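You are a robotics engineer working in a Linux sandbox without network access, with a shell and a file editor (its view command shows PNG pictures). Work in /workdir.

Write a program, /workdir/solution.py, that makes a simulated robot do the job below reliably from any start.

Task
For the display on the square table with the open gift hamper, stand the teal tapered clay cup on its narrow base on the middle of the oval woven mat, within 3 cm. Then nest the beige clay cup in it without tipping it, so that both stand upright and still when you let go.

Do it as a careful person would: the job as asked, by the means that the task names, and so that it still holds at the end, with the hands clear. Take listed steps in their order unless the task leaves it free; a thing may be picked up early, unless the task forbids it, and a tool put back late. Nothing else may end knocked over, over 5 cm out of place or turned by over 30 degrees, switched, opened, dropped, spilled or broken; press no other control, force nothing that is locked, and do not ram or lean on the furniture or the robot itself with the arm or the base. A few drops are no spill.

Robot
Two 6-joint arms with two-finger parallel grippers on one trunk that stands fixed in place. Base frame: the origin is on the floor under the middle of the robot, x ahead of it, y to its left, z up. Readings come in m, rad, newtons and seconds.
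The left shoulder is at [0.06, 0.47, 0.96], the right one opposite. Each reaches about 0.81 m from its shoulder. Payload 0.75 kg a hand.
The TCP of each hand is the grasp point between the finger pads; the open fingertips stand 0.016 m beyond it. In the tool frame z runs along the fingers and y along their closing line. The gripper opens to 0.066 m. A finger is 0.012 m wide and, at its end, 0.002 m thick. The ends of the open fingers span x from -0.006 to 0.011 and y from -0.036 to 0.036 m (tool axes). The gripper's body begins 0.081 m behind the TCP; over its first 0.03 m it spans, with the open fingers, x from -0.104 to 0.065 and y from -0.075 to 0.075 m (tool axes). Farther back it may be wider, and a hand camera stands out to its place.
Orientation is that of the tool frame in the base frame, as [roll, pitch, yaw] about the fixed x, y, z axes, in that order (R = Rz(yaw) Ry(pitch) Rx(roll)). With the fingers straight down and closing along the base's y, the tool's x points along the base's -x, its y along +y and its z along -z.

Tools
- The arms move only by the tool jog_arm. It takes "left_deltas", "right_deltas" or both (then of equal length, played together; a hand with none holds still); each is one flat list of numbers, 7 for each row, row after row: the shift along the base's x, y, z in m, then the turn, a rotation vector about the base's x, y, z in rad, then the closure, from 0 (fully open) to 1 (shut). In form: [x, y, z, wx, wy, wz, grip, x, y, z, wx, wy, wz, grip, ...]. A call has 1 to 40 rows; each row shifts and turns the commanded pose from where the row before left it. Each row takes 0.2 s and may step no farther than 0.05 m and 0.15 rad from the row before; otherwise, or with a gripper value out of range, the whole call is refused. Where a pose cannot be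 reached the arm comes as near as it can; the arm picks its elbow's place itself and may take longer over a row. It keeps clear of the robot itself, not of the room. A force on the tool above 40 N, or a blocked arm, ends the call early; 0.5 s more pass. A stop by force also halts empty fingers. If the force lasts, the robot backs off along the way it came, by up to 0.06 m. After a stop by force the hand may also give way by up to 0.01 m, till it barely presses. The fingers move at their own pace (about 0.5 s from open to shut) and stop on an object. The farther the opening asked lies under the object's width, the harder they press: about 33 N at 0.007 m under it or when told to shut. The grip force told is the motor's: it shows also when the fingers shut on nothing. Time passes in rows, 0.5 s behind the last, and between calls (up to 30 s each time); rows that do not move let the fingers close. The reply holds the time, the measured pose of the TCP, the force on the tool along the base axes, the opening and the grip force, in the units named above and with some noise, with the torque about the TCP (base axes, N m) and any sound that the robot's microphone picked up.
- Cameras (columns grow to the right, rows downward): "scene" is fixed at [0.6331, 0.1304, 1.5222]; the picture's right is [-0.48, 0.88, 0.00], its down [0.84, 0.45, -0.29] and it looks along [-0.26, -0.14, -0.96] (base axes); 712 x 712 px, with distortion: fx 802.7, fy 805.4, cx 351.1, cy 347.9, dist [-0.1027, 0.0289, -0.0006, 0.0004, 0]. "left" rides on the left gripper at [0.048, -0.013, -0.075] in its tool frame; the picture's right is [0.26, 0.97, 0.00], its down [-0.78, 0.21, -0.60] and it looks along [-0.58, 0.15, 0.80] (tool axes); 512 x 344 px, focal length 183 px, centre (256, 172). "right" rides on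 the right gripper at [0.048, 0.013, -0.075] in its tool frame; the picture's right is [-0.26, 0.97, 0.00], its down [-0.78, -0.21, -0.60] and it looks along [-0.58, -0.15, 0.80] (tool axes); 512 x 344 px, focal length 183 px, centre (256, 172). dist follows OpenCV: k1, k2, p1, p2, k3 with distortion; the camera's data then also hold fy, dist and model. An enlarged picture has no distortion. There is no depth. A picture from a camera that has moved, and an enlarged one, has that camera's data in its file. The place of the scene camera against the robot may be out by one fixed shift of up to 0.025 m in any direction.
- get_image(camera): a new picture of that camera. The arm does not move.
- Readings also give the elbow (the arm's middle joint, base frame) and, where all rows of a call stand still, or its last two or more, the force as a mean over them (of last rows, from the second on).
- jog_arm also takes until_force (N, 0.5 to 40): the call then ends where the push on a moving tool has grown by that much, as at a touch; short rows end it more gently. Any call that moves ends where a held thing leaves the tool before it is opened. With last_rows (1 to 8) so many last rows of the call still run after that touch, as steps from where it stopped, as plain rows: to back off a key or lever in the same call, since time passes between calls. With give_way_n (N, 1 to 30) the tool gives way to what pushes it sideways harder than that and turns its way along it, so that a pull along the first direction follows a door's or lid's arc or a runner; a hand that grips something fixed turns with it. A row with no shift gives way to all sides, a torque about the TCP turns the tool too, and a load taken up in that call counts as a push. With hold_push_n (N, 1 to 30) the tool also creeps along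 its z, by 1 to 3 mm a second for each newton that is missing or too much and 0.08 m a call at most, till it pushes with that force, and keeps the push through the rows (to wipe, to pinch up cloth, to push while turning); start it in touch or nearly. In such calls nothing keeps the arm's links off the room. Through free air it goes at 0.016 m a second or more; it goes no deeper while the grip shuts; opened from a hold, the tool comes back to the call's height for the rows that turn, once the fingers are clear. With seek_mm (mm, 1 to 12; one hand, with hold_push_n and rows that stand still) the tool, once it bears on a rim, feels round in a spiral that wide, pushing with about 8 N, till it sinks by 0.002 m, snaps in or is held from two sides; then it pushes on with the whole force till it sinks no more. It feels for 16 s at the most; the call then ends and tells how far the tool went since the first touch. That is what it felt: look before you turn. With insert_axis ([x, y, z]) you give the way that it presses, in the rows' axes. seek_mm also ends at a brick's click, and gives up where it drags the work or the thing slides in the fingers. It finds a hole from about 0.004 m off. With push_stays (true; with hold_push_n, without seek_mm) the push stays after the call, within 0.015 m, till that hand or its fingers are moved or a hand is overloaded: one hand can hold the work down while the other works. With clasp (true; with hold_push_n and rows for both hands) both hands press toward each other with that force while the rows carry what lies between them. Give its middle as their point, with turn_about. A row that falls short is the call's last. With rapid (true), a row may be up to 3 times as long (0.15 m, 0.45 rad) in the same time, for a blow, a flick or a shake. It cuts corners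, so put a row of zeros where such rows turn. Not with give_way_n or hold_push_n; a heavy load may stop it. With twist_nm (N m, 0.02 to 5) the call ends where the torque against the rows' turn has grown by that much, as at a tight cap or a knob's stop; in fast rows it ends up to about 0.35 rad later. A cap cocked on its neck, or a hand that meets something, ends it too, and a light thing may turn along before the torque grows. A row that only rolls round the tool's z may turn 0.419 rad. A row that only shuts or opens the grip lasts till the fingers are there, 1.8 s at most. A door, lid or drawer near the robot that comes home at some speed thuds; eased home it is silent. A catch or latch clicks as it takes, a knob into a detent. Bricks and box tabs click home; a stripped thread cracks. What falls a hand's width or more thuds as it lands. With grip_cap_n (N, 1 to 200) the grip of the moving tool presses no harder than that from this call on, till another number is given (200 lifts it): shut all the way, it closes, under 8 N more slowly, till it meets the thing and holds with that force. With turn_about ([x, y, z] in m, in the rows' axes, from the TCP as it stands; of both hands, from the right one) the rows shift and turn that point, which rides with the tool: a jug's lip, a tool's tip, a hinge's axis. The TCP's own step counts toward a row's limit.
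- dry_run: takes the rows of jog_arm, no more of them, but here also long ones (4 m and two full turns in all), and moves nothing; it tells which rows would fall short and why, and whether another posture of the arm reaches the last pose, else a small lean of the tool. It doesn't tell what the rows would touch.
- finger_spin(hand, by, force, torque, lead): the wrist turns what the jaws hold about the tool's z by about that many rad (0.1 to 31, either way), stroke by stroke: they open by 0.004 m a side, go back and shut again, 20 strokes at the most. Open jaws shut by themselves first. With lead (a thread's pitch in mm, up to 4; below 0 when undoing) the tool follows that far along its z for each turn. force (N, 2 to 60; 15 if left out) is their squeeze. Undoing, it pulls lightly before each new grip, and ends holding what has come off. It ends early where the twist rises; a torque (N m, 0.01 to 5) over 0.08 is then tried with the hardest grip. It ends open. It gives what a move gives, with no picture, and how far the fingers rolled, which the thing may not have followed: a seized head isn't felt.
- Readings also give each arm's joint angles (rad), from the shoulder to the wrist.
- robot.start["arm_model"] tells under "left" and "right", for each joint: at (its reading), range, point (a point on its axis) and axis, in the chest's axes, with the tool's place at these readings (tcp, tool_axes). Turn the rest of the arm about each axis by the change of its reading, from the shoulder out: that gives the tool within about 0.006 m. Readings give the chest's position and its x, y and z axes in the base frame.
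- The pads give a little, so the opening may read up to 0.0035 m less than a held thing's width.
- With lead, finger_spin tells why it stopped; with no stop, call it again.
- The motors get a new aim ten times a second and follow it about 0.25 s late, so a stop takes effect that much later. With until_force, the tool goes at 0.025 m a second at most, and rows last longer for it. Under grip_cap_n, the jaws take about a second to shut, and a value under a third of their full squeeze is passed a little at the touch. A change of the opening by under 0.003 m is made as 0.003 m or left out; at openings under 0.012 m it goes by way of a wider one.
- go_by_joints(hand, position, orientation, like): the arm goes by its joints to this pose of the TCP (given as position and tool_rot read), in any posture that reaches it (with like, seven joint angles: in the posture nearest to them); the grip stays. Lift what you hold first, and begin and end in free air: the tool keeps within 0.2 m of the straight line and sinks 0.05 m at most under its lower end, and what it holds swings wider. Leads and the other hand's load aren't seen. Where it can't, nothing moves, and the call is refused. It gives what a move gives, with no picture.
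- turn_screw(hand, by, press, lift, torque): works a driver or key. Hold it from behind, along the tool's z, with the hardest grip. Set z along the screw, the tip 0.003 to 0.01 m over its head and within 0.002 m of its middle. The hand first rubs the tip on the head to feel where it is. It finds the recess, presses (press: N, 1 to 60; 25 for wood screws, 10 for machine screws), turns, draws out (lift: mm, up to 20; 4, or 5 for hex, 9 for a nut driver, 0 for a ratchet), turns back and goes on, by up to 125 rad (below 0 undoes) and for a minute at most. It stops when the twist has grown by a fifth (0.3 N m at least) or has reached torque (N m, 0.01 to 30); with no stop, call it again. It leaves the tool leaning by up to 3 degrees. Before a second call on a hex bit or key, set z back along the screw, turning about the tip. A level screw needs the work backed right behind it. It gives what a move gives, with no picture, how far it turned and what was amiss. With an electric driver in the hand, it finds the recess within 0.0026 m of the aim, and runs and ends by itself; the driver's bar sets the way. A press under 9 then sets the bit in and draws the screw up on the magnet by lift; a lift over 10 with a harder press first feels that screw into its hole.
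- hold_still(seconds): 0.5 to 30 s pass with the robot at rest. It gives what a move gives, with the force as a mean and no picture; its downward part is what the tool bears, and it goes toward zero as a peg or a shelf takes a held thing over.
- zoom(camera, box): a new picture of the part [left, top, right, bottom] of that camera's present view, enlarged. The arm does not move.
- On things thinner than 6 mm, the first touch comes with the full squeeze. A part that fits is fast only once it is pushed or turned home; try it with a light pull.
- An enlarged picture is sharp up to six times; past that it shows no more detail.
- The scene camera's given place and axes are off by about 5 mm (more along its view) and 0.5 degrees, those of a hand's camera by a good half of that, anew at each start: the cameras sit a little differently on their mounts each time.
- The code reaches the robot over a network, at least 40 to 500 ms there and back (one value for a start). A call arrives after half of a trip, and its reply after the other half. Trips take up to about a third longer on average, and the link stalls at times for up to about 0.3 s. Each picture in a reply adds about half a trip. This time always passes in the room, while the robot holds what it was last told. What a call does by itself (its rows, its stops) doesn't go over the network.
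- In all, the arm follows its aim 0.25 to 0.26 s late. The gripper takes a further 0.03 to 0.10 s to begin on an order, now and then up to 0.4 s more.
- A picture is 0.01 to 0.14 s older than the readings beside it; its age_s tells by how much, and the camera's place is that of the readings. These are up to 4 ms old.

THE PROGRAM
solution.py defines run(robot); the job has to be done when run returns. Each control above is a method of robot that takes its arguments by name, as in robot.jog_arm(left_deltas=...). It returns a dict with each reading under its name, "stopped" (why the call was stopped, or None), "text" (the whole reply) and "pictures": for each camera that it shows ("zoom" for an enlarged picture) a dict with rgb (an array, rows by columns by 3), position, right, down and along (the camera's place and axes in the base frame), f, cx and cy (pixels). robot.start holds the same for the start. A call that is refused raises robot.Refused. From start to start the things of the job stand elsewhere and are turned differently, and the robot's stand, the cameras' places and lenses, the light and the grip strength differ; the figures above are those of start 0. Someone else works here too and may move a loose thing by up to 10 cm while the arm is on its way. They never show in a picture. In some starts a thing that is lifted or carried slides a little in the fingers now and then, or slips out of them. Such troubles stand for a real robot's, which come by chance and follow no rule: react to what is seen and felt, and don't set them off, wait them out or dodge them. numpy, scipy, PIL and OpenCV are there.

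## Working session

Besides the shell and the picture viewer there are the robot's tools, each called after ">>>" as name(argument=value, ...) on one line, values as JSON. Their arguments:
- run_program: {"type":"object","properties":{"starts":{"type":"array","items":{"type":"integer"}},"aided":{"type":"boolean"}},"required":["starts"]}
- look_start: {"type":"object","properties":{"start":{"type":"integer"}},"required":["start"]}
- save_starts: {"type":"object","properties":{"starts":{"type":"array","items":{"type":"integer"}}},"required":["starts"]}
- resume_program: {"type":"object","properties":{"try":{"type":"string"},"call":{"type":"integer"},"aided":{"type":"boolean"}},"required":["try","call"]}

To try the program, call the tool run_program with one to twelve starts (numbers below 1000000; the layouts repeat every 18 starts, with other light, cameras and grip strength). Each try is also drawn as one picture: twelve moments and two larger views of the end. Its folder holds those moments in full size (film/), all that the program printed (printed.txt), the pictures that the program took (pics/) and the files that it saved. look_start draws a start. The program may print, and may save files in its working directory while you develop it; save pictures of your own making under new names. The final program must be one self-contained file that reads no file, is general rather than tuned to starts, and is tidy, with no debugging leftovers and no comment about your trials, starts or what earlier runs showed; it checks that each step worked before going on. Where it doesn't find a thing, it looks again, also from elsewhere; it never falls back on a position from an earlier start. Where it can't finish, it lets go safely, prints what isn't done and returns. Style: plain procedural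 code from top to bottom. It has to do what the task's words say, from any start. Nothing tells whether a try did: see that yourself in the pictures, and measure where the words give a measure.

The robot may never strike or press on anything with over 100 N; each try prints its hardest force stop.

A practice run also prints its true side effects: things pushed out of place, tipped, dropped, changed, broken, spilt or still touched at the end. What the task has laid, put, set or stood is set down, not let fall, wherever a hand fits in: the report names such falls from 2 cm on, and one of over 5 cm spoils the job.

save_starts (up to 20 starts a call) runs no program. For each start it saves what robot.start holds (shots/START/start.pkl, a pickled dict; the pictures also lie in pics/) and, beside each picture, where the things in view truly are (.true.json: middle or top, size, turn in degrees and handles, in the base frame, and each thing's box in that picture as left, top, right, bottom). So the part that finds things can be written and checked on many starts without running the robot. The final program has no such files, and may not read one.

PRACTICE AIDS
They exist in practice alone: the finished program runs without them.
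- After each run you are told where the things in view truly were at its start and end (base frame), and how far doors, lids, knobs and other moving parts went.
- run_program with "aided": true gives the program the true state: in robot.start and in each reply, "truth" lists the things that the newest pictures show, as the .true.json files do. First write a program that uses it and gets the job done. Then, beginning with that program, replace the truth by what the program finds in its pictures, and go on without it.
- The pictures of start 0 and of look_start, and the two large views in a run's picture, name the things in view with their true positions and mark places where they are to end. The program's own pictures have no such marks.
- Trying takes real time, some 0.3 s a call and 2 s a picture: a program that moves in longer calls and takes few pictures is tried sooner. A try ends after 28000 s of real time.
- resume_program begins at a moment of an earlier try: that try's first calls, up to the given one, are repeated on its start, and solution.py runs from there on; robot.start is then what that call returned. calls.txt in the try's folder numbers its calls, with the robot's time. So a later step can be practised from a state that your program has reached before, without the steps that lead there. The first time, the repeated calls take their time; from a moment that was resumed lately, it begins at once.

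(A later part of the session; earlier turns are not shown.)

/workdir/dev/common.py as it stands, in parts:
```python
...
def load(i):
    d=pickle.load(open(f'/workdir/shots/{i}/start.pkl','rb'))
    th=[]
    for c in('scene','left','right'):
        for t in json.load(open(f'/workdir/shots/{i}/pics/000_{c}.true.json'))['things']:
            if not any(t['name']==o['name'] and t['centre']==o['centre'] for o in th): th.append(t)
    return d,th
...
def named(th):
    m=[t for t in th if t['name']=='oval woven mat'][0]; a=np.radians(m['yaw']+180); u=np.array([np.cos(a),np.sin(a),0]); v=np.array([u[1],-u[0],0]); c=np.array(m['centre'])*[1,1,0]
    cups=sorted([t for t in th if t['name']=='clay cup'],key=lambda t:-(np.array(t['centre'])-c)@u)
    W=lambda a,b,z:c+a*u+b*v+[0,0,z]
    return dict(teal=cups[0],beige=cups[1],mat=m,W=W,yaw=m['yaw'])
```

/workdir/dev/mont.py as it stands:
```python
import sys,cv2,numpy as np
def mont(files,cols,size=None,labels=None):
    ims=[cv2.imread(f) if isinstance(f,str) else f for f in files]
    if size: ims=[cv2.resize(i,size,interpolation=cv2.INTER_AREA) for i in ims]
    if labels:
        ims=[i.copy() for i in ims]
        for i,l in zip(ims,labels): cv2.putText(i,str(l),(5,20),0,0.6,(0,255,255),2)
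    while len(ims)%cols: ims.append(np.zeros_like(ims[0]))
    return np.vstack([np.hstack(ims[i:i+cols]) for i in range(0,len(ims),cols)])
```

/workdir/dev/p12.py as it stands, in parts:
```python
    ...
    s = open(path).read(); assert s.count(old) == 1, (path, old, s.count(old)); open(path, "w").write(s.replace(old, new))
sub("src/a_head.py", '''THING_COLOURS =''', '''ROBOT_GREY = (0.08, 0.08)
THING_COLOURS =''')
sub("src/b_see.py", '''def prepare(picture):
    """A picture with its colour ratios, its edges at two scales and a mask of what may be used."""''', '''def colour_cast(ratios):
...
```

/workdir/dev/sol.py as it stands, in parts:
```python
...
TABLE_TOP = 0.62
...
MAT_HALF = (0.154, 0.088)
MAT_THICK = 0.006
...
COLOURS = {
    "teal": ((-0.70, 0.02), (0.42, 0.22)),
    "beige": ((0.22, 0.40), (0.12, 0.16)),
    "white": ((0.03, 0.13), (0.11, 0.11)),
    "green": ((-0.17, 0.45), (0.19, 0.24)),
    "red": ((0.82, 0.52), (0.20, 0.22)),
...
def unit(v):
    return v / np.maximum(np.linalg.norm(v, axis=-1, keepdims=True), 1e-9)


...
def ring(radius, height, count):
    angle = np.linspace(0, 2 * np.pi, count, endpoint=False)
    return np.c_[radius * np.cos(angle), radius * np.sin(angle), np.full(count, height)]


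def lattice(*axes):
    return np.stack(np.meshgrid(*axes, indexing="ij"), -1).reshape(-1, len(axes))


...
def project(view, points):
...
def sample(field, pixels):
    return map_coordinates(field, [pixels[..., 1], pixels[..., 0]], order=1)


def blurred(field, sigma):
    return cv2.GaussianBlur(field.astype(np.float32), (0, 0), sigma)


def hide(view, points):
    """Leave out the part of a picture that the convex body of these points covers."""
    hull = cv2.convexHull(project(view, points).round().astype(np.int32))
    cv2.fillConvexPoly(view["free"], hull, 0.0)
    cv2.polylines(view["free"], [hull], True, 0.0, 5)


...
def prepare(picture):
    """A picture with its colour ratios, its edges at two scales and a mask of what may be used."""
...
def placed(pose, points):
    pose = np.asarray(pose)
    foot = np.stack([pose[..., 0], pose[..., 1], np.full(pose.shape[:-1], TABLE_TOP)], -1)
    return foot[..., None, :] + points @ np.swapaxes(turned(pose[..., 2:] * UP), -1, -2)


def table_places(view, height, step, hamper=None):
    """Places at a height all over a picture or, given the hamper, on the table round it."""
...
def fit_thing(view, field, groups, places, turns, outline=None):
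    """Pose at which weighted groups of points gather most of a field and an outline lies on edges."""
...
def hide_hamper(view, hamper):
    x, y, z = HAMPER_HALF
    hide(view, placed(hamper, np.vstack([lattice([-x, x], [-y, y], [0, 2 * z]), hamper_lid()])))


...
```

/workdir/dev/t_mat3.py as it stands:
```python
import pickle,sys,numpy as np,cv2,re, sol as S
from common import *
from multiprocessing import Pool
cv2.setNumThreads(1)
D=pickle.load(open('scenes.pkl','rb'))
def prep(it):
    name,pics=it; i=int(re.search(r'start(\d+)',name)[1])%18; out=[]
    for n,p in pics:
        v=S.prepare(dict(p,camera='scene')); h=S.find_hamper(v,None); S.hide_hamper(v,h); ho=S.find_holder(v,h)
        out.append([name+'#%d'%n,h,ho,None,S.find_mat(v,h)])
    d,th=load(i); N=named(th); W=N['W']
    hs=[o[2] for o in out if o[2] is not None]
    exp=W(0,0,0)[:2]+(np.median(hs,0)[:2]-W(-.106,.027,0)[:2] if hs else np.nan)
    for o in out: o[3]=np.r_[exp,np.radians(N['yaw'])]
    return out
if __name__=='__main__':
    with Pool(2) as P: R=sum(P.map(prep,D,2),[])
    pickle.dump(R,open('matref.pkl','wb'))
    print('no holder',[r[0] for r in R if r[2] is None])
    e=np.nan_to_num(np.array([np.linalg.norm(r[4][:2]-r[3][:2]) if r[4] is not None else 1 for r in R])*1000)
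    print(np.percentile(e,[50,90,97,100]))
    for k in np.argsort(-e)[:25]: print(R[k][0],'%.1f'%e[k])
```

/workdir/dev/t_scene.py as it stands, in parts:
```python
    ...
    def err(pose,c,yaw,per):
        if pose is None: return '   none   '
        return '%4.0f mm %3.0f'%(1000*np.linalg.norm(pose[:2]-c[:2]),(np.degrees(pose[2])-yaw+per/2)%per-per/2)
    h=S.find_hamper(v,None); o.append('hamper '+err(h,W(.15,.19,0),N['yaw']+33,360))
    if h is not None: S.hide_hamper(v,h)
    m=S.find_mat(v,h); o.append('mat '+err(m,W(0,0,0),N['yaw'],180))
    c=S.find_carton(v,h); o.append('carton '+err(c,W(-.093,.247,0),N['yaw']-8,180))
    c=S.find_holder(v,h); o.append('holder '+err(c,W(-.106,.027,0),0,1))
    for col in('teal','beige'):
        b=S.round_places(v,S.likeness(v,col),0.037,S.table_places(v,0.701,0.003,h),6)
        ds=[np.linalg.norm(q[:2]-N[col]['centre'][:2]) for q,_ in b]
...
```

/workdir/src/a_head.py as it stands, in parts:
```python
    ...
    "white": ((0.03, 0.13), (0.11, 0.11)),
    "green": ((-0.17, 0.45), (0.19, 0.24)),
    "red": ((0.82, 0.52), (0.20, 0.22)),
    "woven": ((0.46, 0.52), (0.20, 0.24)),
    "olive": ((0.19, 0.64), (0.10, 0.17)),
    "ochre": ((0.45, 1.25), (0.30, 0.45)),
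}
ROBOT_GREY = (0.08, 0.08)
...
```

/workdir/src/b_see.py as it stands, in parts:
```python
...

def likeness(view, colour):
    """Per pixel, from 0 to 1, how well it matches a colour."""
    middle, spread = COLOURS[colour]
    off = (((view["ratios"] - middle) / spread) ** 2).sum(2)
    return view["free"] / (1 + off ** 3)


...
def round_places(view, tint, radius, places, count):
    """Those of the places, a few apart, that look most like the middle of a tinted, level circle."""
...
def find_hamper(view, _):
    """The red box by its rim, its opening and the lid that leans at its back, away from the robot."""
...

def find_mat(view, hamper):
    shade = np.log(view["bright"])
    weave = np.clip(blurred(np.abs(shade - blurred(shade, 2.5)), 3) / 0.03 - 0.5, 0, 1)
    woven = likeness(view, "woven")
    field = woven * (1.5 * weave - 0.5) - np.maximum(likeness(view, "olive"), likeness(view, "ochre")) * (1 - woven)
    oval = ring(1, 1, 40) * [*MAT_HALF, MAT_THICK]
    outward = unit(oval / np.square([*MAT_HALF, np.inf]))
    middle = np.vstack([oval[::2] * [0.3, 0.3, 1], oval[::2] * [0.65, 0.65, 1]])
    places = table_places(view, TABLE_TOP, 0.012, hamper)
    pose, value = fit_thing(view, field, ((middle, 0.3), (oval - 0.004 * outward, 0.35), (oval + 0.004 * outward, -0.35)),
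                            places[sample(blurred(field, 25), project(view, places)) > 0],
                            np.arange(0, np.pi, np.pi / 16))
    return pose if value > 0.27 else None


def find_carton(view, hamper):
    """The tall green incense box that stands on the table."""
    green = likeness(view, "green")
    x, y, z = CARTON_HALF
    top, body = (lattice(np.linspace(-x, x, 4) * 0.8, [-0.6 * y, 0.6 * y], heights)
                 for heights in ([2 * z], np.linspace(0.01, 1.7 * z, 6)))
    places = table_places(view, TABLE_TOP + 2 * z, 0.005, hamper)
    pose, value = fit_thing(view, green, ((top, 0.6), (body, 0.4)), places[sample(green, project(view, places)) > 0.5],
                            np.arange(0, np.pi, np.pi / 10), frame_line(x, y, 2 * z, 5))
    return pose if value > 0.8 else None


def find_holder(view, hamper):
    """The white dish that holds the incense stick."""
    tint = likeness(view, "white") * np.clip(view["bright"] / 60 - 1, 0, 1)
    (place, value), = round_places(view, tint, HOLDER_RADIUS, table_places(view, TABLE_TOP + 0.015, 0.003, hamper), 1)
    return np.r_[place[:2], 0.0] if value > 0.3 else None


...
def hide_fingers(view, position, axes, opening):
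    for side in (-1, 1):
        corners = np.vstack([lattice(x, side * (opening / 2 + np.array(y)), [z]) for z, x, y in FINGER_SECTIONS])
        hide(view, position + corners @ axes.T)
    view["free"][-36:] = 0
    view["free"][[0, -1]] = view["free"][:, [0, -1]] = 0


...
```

```bash
cd /workdir/dev && cat > newmat.py <<'EOF'
from sol import *
def own_colours(view, inside, outside):
    """Per pixel, from -1 to 1, whether its colour is commoner at the inside points than at the outside ones."""
    shades = (32 + 25 * (view["ratios"] - COLOURS["woven"][0])).clip(0, 63).astype(int) @ [64, 1]
    inner, outer = (blurred(np.bincount(map_coordinates(shades, project(view, points).T[::-1], order=0),
                                        minlength=64 * 64).reshape(64, 64) / len(points), 1) for points in (inside, outside))
    return ((inner - outer) / (inner + outer + 1e-4)).ravel()[shades] * view["free"]

def find_mat(view, hamper, dbg=None):
    shade = np.log(view["bright"])
    weave = np.clip(blurred(np.abs(shade - blurred(shade, 2.5)), 2) / 0.03 - 0.5, 0, 1)
    weave = cv2.morphologyEx(weave, cv2.MORPH_OPEN, np.ones((15, 15)))
    field = weave * likeness(view, "woven", 2) - 0.2
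    oval = ring(1, 1, 40) * [*MAT_HALF, MAT_THICK]
    outward = unit(oval / np.square([*MAT_HALF, np.inf]))
    inside, outside = (np.vstack([oval * [size, size, 1] for size in sizes]) for sizes in (np.linspace(0.3, 0.9, 20), np.linspace(1.1, 1.5, 20)))
    places = table_places(view, TABLE_TOP, 0.012, hamper)
    pose, value = fit_thing(view, field, ((inside[::9], 1), (outside[::9], -1)),
                            places[sample(blurred(field, 25), project(view, places)) > 0], np.arange(0, np.pi, np.pi / 16))
    if dbg is not None: dbg.update(p1=pose, v1=value, f1=field)
    if value < 0.25:
        return None
    field = own_colours(view, placed(pose, inside), placed(pose, outside))
    pose, value = fit_thing(view, field, ((oval - 0.004 * outward, 0.5), (oval + 0.004 * outward, -0.5)),
                            pose + lattice(*[np.linspace(-0.015, 0.015, 7)] * 2, [0]), pose[2] + np.linspace(-0.2, 0.2, 5))
    if dbg is not None: dbg.update(p2=pose, v2=value, f2=field)
    return pose
def likeness(view, colour, slack=1):
    middle, spread = COLOURS[colour]
    off = (((view["ratios"] - middle) / spread / slack) ** 2).sum(2)
    return view["free"] / (1 + off ** 3)
EOF
cat > t_mat5.py <<'EOF'
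import pickle,sys,numpy as np,cv2,re, sol as S, newmat as M
from multiprocessing import Pool
np.set_printoptions(suppress=True,precision=2,linewidth=220)
cv2.setNumThreads(1)
D=pickle.load(open('scenes.pkl','rb')); R={r[0]:r for r in pickle.load(open('matref.pkl','rb'))}
casts=[(0,0),(.1,.1),(-.1,-.1),(.1,-.06),(-.1,.06)]
def one(it):
    name,pics=it; n,p=pics[-1]; _,h,ho,exp,m=R[name+'#%d'%n]; out=[]
    v=S.prepare(dict(p,camera='scene')); S.hide_hamper(v,h); r0=v['ratios']
    for c in casts:
        v['ratios']=(r0+c).astype(np.float32); d={}; q=M.find_mat(v,h,d)
        e=lambda q:99 if q is None else 1000*np.linalg.norm(q[:2]-exp[:2])
        out.append([e(d['p1']),e(q),d['v1'],d.get('v2',0),0 if q is None else abs(np.degrees(np.arcsin(np.sin(q[2]-exp[2]))))])
    # mat hidden: what is the best false fit?
    v['ratios']=r0; S.hide(v,S.placed(exp,S.ring(1,1,40)*[.17,.1,.006])); d={}; M.find_mat(v,h,d); out.append([0,0,d['v1'],d.get('v2',0),0])
    return out
if __name__=='__main__':
    sub=D[::int(sys.argv[1])]
    with Pool(2) as P: E=np.array(P.map(one,sub,2))
    for c,e in zip(casts+['hidden'],E.transpose(1,0,2)): print(c,'e1',np.percentile(e[:,0],[50,90,100]),'e2',np.percentile(e[:,1],[50,90,100]),'v1',np.percentile(e[:,2],[0,50,100]),'v2',np.percentile(e[:,3],[0,50,100]),'ang',np.percentile(e[:,4],[50,100]),sub[e[:,1].argmax()][0],sub[e[:,2].argmin()][0])
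EOF
time OMP_NUM_THREADS=1 OPENBLAS_NUM_THREADS=1 timeout 500 python t_mat5.py 1
```

```text
(0, 0) e1 [17.96 28.74 47.42] e2 [ 2.5   4.22 33.74] v1 [0.67 0.78 0.9 ] v2 [0.16 0.62 0.73] ang [ 0.27 23.13] 017_start25 018_start38
(0.1, 0.1) e1 [17.28 23.78 69.04] e2 [ 2.41  4.1  70.23] v1 [0.68 0.8  0.89] v2 [0.18 0.63 0.76] ang [ 0.31 45.03] 018_start38 018_start38
(-0.1, -0.1) e1 [17.99 30.75 50.14] e2 [ 2.54  4.61 69.41] v1 [0.65 0.72 0.86] v2 [0.14 0.6  0.72] ang [ 0.32 35.36] 016_start2 018_start38
(0.1, -0.06) e1 [18.21 29.89 68.91] e2 [ 2.53  4.56 71.62] v1 [0.67 0.79 0.89] v2 [0.15 0.62 0.73] ang [ 0.31 46.22] 018_start38 018_start38
(-0.1, 0.06) e1 [17.6  27.65 48.61] e2 [ 2.51  4.34 69.45] v1 [0.68 0.76 0.89] v2 [0.15 0.62 0.73] ang [ 0.3  35.09] 016_start2 018_start38
hidden e1 [0. 0. 0.] e2 [0. 0. 0.] v1 [0.   0.48 0.83] v2 [0.   0.13 0.32] ang [0. 0.] 016_start10 019_start100
real	1m22.454s
user	2m39.027s
sys	0m1.217s
```

```bash
cd /workdir/dev && python - <<'EOF'
s=open('newmat.py').read()
a=s.index("    if value < 0.25:"); b=s.index("def likeness")
s=s[:a]+'''    if pose is None:
        return None
    for _ in range(2):
        field = own_colours(view, placed(pose, inside), placed(pose, outside))
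        pose, value = fit_thing(view, field, ((inside[::19], 0.3), (oval - 0.004 * outward, 0.35), (oval + 0.004 * outward, -0.35)),
                                pose + lattice(*[np.linspace(-0.05, 0.05, 13)] * 2, [0]), turns)
    if dbg is not None: dbg.update(p2=pose, v2=value, f2=field)
    return pose
'''+s[b:]
s=s.replace("    places = table_places(view, TABLE_TOP, 0.012, hamper)","    places, turns = table_places(view, TABLE_TOP, 0.012, hamper), np.arange(0, np.pi, np.pi / 16)").replace("> 0], np.arange(0, np.pi, np.pi / 16))","> 0], turns)")
open('newmat.py','w').write(s)
EOF
time OMP_NUM_THREADS=1 OPENBLAS_NUM_THREADS=1 timeout 500 python t_mat5.py 1
```

```text
(0, 0) e1 [17.96 28.74 47.42] e2 [2.46 4.43 5.65] v1 [0.67 0.78 0.9 ] v2 [0.54 0.71 0.81] ang [0.34 1.71] 021_start130 018_start38
(0.1, 0.1) e1 [17.28 23.78 69.04] e2 [2.51 4.34 5.69] v1 [0.68 0.8  0.89] v2 [0.54 0.71 0.82] ang [0.36 1.61] 021_start130 018_start38
(-0.1, -0.1) e1 [17.99 30.75 50.14] e2 [2.5  4.32 5.83] v1 [0.65 0.72 0.86] v2 [0.42 0.71 0.82] ang [0.34 1.6 ] 021_start130 018_start38
(0.1, -0.06) e1 [18.21 29.89 68.91] e2 [2.51 4.35 5.64] v1 [0.67 0.79 0.89] v2 [0.54 0.71 0.81] ang [0.34 1.59] 021_start130 018_start38
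(-0.1, 0.06) e1 [17.6  27.65 48.61] e2 [2.5  4.36 5.56] v1 [0.68 0.76 0.89] v2 [0.54 0.71 0.81] ang [0.34 1.62] 020_start125 018_start38
hidden e1 [0. 0. 0.] e2 [0. 0. 0.] v1 [0.   0.48 0.83] v2 [0.   0.27 0.53] ang [0. 0.] 016_start10 019_start100
real	1m41.823s
user	3m17.382s
sys	0m1.003s
```

```bash
cd /workdir && cat > dev/p13.py <<'EOF'
def sub(path, old, new):
    s = open(path).read(); assert s.count(old) == 1, (path, old, s.count(old)); open(path, "w").write(s.replace(old, new))
s = open("src/b_see.py").read()
a = s.index("def find_mat("); b = s.index("def find_carton(")
s = s[:a] + '''def find_mat(view, hamper):
    """The oval of weave: roughly by its pattern, then closely by the colours that this picture gives it."""
    oval = ring(1, 1, 40) * [*MAT_HALF, MAT_THICK]
    margin = 0.004 * unit(oval / np.square([*MAT_HALF, np.inf]))
    inside, outside = (np.vstack([oval * [size, size, 1] for size in np.linspace(*span, 20)]) for span in ((0.3, 0.9), (1.1, 1.5)))
    shade = np.log(view["bright"])
    weave = np.clip(blurred(np.abs(shade - blurred(shade, 2.5)), 2) / 0.03 - 0.5, 0, 1)
    field = cv2.morphologyEx(weave, cv2.MORPH_OPEN, np.ones((15, 15))) * likeness(view, "woven", 2) - 0.2
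    places, turns = table_places(view, TABLE_TOP, 0.012, hamper), np.arange(0, np.pi, np.pi / 16)
    pose, value = fit_thing(view, field, ((inside[::9], 1), (outside[::9], -1)),
                            places[sample(blurred(field, 25), project(view, places)) > 0], turns)
    if value < 0.4:
        return None
    for _ in range(2):
        field = own_colours(view, placed(pose, inside), placed(pose, outside))
        pose, value = fit_thing(view, field, ((inside[::19], 0.3), (oval - margin, 0.35), (oval + margin, -0.35)),
                                pose + lattice(*[np.linspace(-0.05, 0.05, 13)] * 2, [0]), turns)
    return pose if value > 0.42 else None


''' + s[b:]
open("src/b_see.py", "w").write(s)
sub("src/b_see.py", '''def likeness(view, colour):
    """Per pixel, from 0 to 1, how well it matches a colour."""
    middle, spread = COLOURS[colour]
    off = (((view["ratios"] - middle) / spread) ** 2).sum(2)
    return view["free"] / (1 + off ** 3)
''', '''def likeness(view, colour, slack=1):
    """Per pixel, from 0 to 1, how well it matches a colour."""
    middle, spread = COLOURS[colour]
    off = (((view["ratios"] - middle) / spread / slack) ** 2).sum(2)
    return view["free"] / (1 + off ** 3)


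def own_colours(view, inside, outside):
    """Per pixel, from -1 to 1, whether its colour is commoner at the inside points than at the outside ones."""
    shades = (20 + 25 * view["ratios"]).clip(0, 63).astype(int) @ [64, 1]
    shares = [np.bincount(map_coordinates(shades, project(view, points).T[::-1], order=0), minlength=64 * 64) / len(points)
              for points in (inside, outside)]
    inner, outer = (blurred(share.reshape(64, 64), 1).ravel() for share in shares)
    return ((inner - outer) / (inner + outer + 1e-4))[shades] * view["free"]
''')
sub("src/a_head.py", '''    "olive": ((0.19, 0.64), (0.10, 0.17)),
    "ochre": ((0.45, 1.25), (0.30, 0.45)),
''', '')
EOF
python dev/p13.py && bash dev/build.sh && grep -n "olive\|ochre" dev/sol.py; cd dev; OMP_NUM_THREADS=1 OPENBLAS_NUM_THREADS=1 timeout 560 python t_mat3.py | head -8
```

```text
no holder []
[2.58716832 4.38298616 5.37323417 6.50067298]
021_start130#45 6.5
021_start130#3 6.0
017_start23#3 6.0
018_start23#3 6.0
017_start23#45 5.7
017_start23#56 5.6
```

```bash
cd /workdir/dev && cat > t_stress.py <<'EOF'
import pickle,sys,numpy as np,cv2,re, sol as S
from common import *
from multiprocessing import Pool
np.set_printoptions(suppress=True,precision=2,linewidth=220)
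cv2.setNumThreads(1)
D=pickle.load(open('scenes.pkl','rb'))
cases=[((0,0),1,0,0),((.08,.08),1,0,0),((-.08,-.08),1,0,0),((.06,-.06),1,0,0),((-.06,.06),1,0,0),((0,0),.6,0,3),((0,0),1.4,0,0),((0,0),1,1.0,2)]
def one(it):
    name,pics=it; n,p=pics[0]; out=[]; ref=None; rng=np.random.default_rng(0)
    i=int(re.search(r'start(\d+)',name)[1])%18; d,th=load(i); N=named(th); W=N['W']
    for c,gain,bl,noise in cases:
        rgb=np.asarray(p['rgb'],np.float32)*gain
        if bl: rgb=cv2.GaussianBlur(rgb,(0,0),bl)
        rgb=(rgb+noise*rng.standard_normal(rgb.shape)).clip(0,255).astype(np.uint8)
        v=S.prepare(dict(p,rgb=rgb,camera='scene')); v['ratios']=(v['ratios']+c).astype(np.float32)
        h=S.find_hamper(v,None)
        if h is None: out.append([99]*6); continue
        S.hide_hamper(v,h); r=[h,S.find_mat(v,h),S.find_carton(v,h),S.find_holder(v,h)]
        if r[3] is not None: S.hide(v,S.placed(r[3],S.ring(S.HOLDER_RADIUS,0.015,24)))
        pl=S.table_places(v,.62+.081+.015,.003,h)
        ref=ref or r
        e=[99 if a is None or b is None else 1000*np.linalg.norm(a[:2]-b[:2]) for a,b in zip(r,ref)]
        for col in('teal','beige'):
            tr=np.array(N[col]['centre'][:2])+ref[0][:2]-W(.15,.19,0)[:2]
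            e.append(min(1000*np.linalg.norm(q[:2]-tr) for q,_ in S.round_places(v,S.likeness(v,col),S.RIM_RADIUS-.001,pl,2)))
        out.append(e)
    return out
if __name__=='__main__':
    sub=D[::3]
    with Pool(2) as P: E=np.array(P.map(one,sub,1))
    print('hamper mat carton holder teal beige: max err | count>lim')
    for c,e in zip(cases,E.transpose(1,0,2)): print(c,e.max(0).round(),(e>[8,8,8,8,25,25]).sum(0))
EOF
time OMP_NUM_THREADS=1 OPENBLAS_NUM_THREADS=1 timeout 560 python t_stress.py
```

```text
hamper mat carton holder teal beige: max err | count>lim
((0, 0), 1, 0, 0) [ 0.  0.  0.  0. 10.  7.] [0 0 0 0 0 0]
((0.08, 0.08), 1, 0, 0) [4. 0. 0. 3. 7. 7.] [0 0 0 0 0 0]
((-0.08, -0.08), 1, 0, 0) [ 5.  0. 99.  4. 10. 10.] [0 0 5 0 0 0]
((0.06, -0.06), 1, 0, 0) [ 2.  1.  0.  3. 10.  9.] [0 0 0 0 0 0]
((-0.06, 0.06), 1, 0, 0) [ 4.  0.  0.  3. 10.  7.] [0 0 0 0 0 0]
((0, 0), 0.6, 0, 3) [ 3.  2.  0.  3. 10.  9.] [0 0 0 0 0 0]
((0, 0), 1.4, 0, 0) [ 4.  3.  0.  4. 10.  7.] [0 0 0 0 0 0]
((0, 0), 1, 1.0, 2) [ 5.  1.  0.  3. 10.  7.] [0 0 0 0 0 0]
real	3m24.735s
user	6m14.534s
sys	0m16.202s
```

```bash
cd /workdir/dev && cat > t_cart.py <<'EOF'
import pickle,sys,numpy as np,cv2,re, sol as S
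from common import *
from multiprocessing import Pool
np.set_printoptions(suppress=True,precision=2,linewidth=220)
cv2.setNumThreads(1)
D=pickle.load(open('scenes.pkl','rb')); R={r[0]:r for r in pickle.load(open('matref.pkl','rb'))}
ft=S.fit_thing; V=[]
def spy(*a,**k):
    r=ft(*a,**k); V.append(r[1]); return r
S.fit_thing=spy
def one(it):
    name,pics=it; n,p=pics[0]; h=R[name+'#%d'%n][1]
    v=S.prepare(dict(p,camera='scene')); S.hide_hamper(v,h); c=S.find_carton(v,h); val=V[-1]
    x,y,z=S.CARTON_HALF
    top,body=(S.lattice(np.linspace(-x,x,6)*.8,[-.6*y,0,.6*y],hs) for hs in([2*z],np.linspace(.01,1.7*z,6)))
    col=lambda P:[np.median(S.sample(v['ratios'][...,k],S.project(v,S.placed(c,P)))) for k in(0,1)]
    o=[val,*col(top),*col(body)]
    S.hide(v,S.placed(c,S.lattice([-x,x],[-y,y],[0,2*z])*[1.3,1.3,1])); S.find_carton(v,h)
    return o+[V[-1]]
if __name__=='__main__':
    with Pool(2) as P: E=np.array(P.map(one,D,2))
    for q in(0,5,50,95,100): print(q,np.percentile(E,q,axis=0))
EOF
time OMP_NUM_THREADS=1 OPENBLAS_NUM_THREADS=1 timeout 560 python t_cart.py
```

```text
0 [ 0.89 -0.25  0.3  -0.22  0.33  0.  ]
5 [ 1.32 -0.24  0.31 -0.2   0.34  0.  ]
50 [ 1.48 -0.22  0.33 -0.08  0.45  0.28]
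95 [ 1.61 -0.2   0.36  0.03  0.58  0.67]
100 [ 1.68 -0.17  0.38  0.09  0.71  0.76]
real	0m15.477s
user	0m27.838s
sys	0m1.323s
```

```bash
cd /workdir && sed -i 's/"green": ((-0.17, 0.45), (0.19, 0.24))/"green": ((-0.18, 0.39), (0.20, 0.24))/' src/a_head.py && bash dev/build.sh && cd dev && OMP_NUM_THREADS=1 OPENBLAS_NUM_THREADS=1 python t_cart.py && OMP_NUM_THREADS=1 OPENBLAS_NUM_THREADS=1 timeout 500 python t_stress.py
```

```text
0 [ 0.91 -0.25  0.3  -0.22  0.33  0.25]
5 [ 1.32 -0.24  0.31 -0.2   0.34  0.28]
50 [ 1.51 -0.22  0.33 -0.08  0.45  0.34]
95 [ 1.61 -0.2   0.36  0.03  0.58  0.68]
100 [ 1.68 -0.17  0.37  0.09  0.71  0.8 ]
hamper mat carton holder teal beige: max err | count>lim
((0, 0), 1, 0, 0) [ 0.  0.  0.  0. 10.  7.] [0 0 0 0 0 0]
((0.08, 0.08), 1, 0, 0) [4. 0. 0. 3. 7. 7.] [0 0 0 0 0 0]
((-0.08, -0.08), 1, 0, 0) [ 5.  0.  0.  4. 10. 10.] [0 0 0 0 0 0]
((0.06, -0.06), 1, 0, 0) [ 2.  1.  0.  3. 10.  9.] [0 0 0 0 0 0]
((-0.06, 0.06), 1, 0, 0) [ 4.  0.  0.  3. 10.  7.] [0 0 0 0 0 0]
((0, 0), 0.6, 0, 3) [ 3.  2.  0.  3. 10.  9.] [0 0 0 0 0 0]
((0, 0), 1.4, 0, 0) [ 4.  3.  0.  4. 10.  7.] [0 0 0 0 0 0]
((0, 0), 1, 1.0, 2) [ 5.  1.  0.  3. 10.  7.] [0 0 0 0 0 0]
```

```bash
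cd /workdir/dev && cat > t_look.py <<'EOF'
# the mat finder on hand-camera pictures taken from travel height
import pickle,glob,numpy as np,cv2,re, sol as S
np.set_printoptions(suppress=True,precision=3,linewidth=220)
for f in sorted(glob.glob('/workdir/runs/023*/log.pkl'))[-4:]:
    L=pickle.load(open(f,'rb')); pic=None; c=0
    for n,name,k,r in L:
        if name=='get_image' and k['camera']!='scene': pic=r['pictures'][k['camera']]
        if name=='look' and r['pose'][0][2]>0.9 and 'hamper' in r['things'] and c<5:
            c+=1
            v=S.prepare(dict(pic,**r['cam'],camera=k['hand'])); S.hide_fingers(v,*r['pose'],r['width']); h=r['things']['hamper']; S.hide_hamper(v,h)
            m=S.find_mat(v,h); t=r['things'].get('mat')
            print(f[-18:-8],n,k['hand'],m,t)
EOF
python t_look.py
```

```text
3_start152 7 left None [ 0.46  -0.023  0.79 ]
3_start152 9 left None [ 0.46  -0.023  0.79 ]
3_start152 24 left [0.608 0.512 1.406] [ 0.46  -0.023  0.787]
3_start152 26 left [0.636 0.515 1.04 ] [ 0.46  -0.023  0.787]
3_start152 65 right [ 0.464 -0.018  0.792] [ 0.46  -0.023  0.791]
3_start153 7 left None [0.463 0.02  0.758]
3_start153 9 left None [0.463 0.02  0.758]
3_start153 47 right None [0.463 0.017 0.79 ]
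3_start153 60 right [0.46  0.015 0.785] [0.463 0.017 0.796]
3_start153 141 left [0.455 0.018 0.8  ] [0.463 0.017 0.789]
3_start157 7 left None [0.445 0.058 0.794]
3_start157 45 right [0.443 0.059 0.768] [0.445 0.058 0.78 ]
3_start157 59 right None [0.445 0.058 0.782]
3_start157 208 left [0.44  0.059 0.769] [0.445 0.057 0.78 ]
3_start159 7 left [0.421 0.032 0.785] [0.428 0.034 0.717]
3_start159 10 left None [0.428 0.034 0.717]
3_start159 12 left None [0.428 0.034 0.717]
3_start159 14 left None [0.428 0.034 0.717]
3_start159 49 left [0.423 0.027 0.786] None
```

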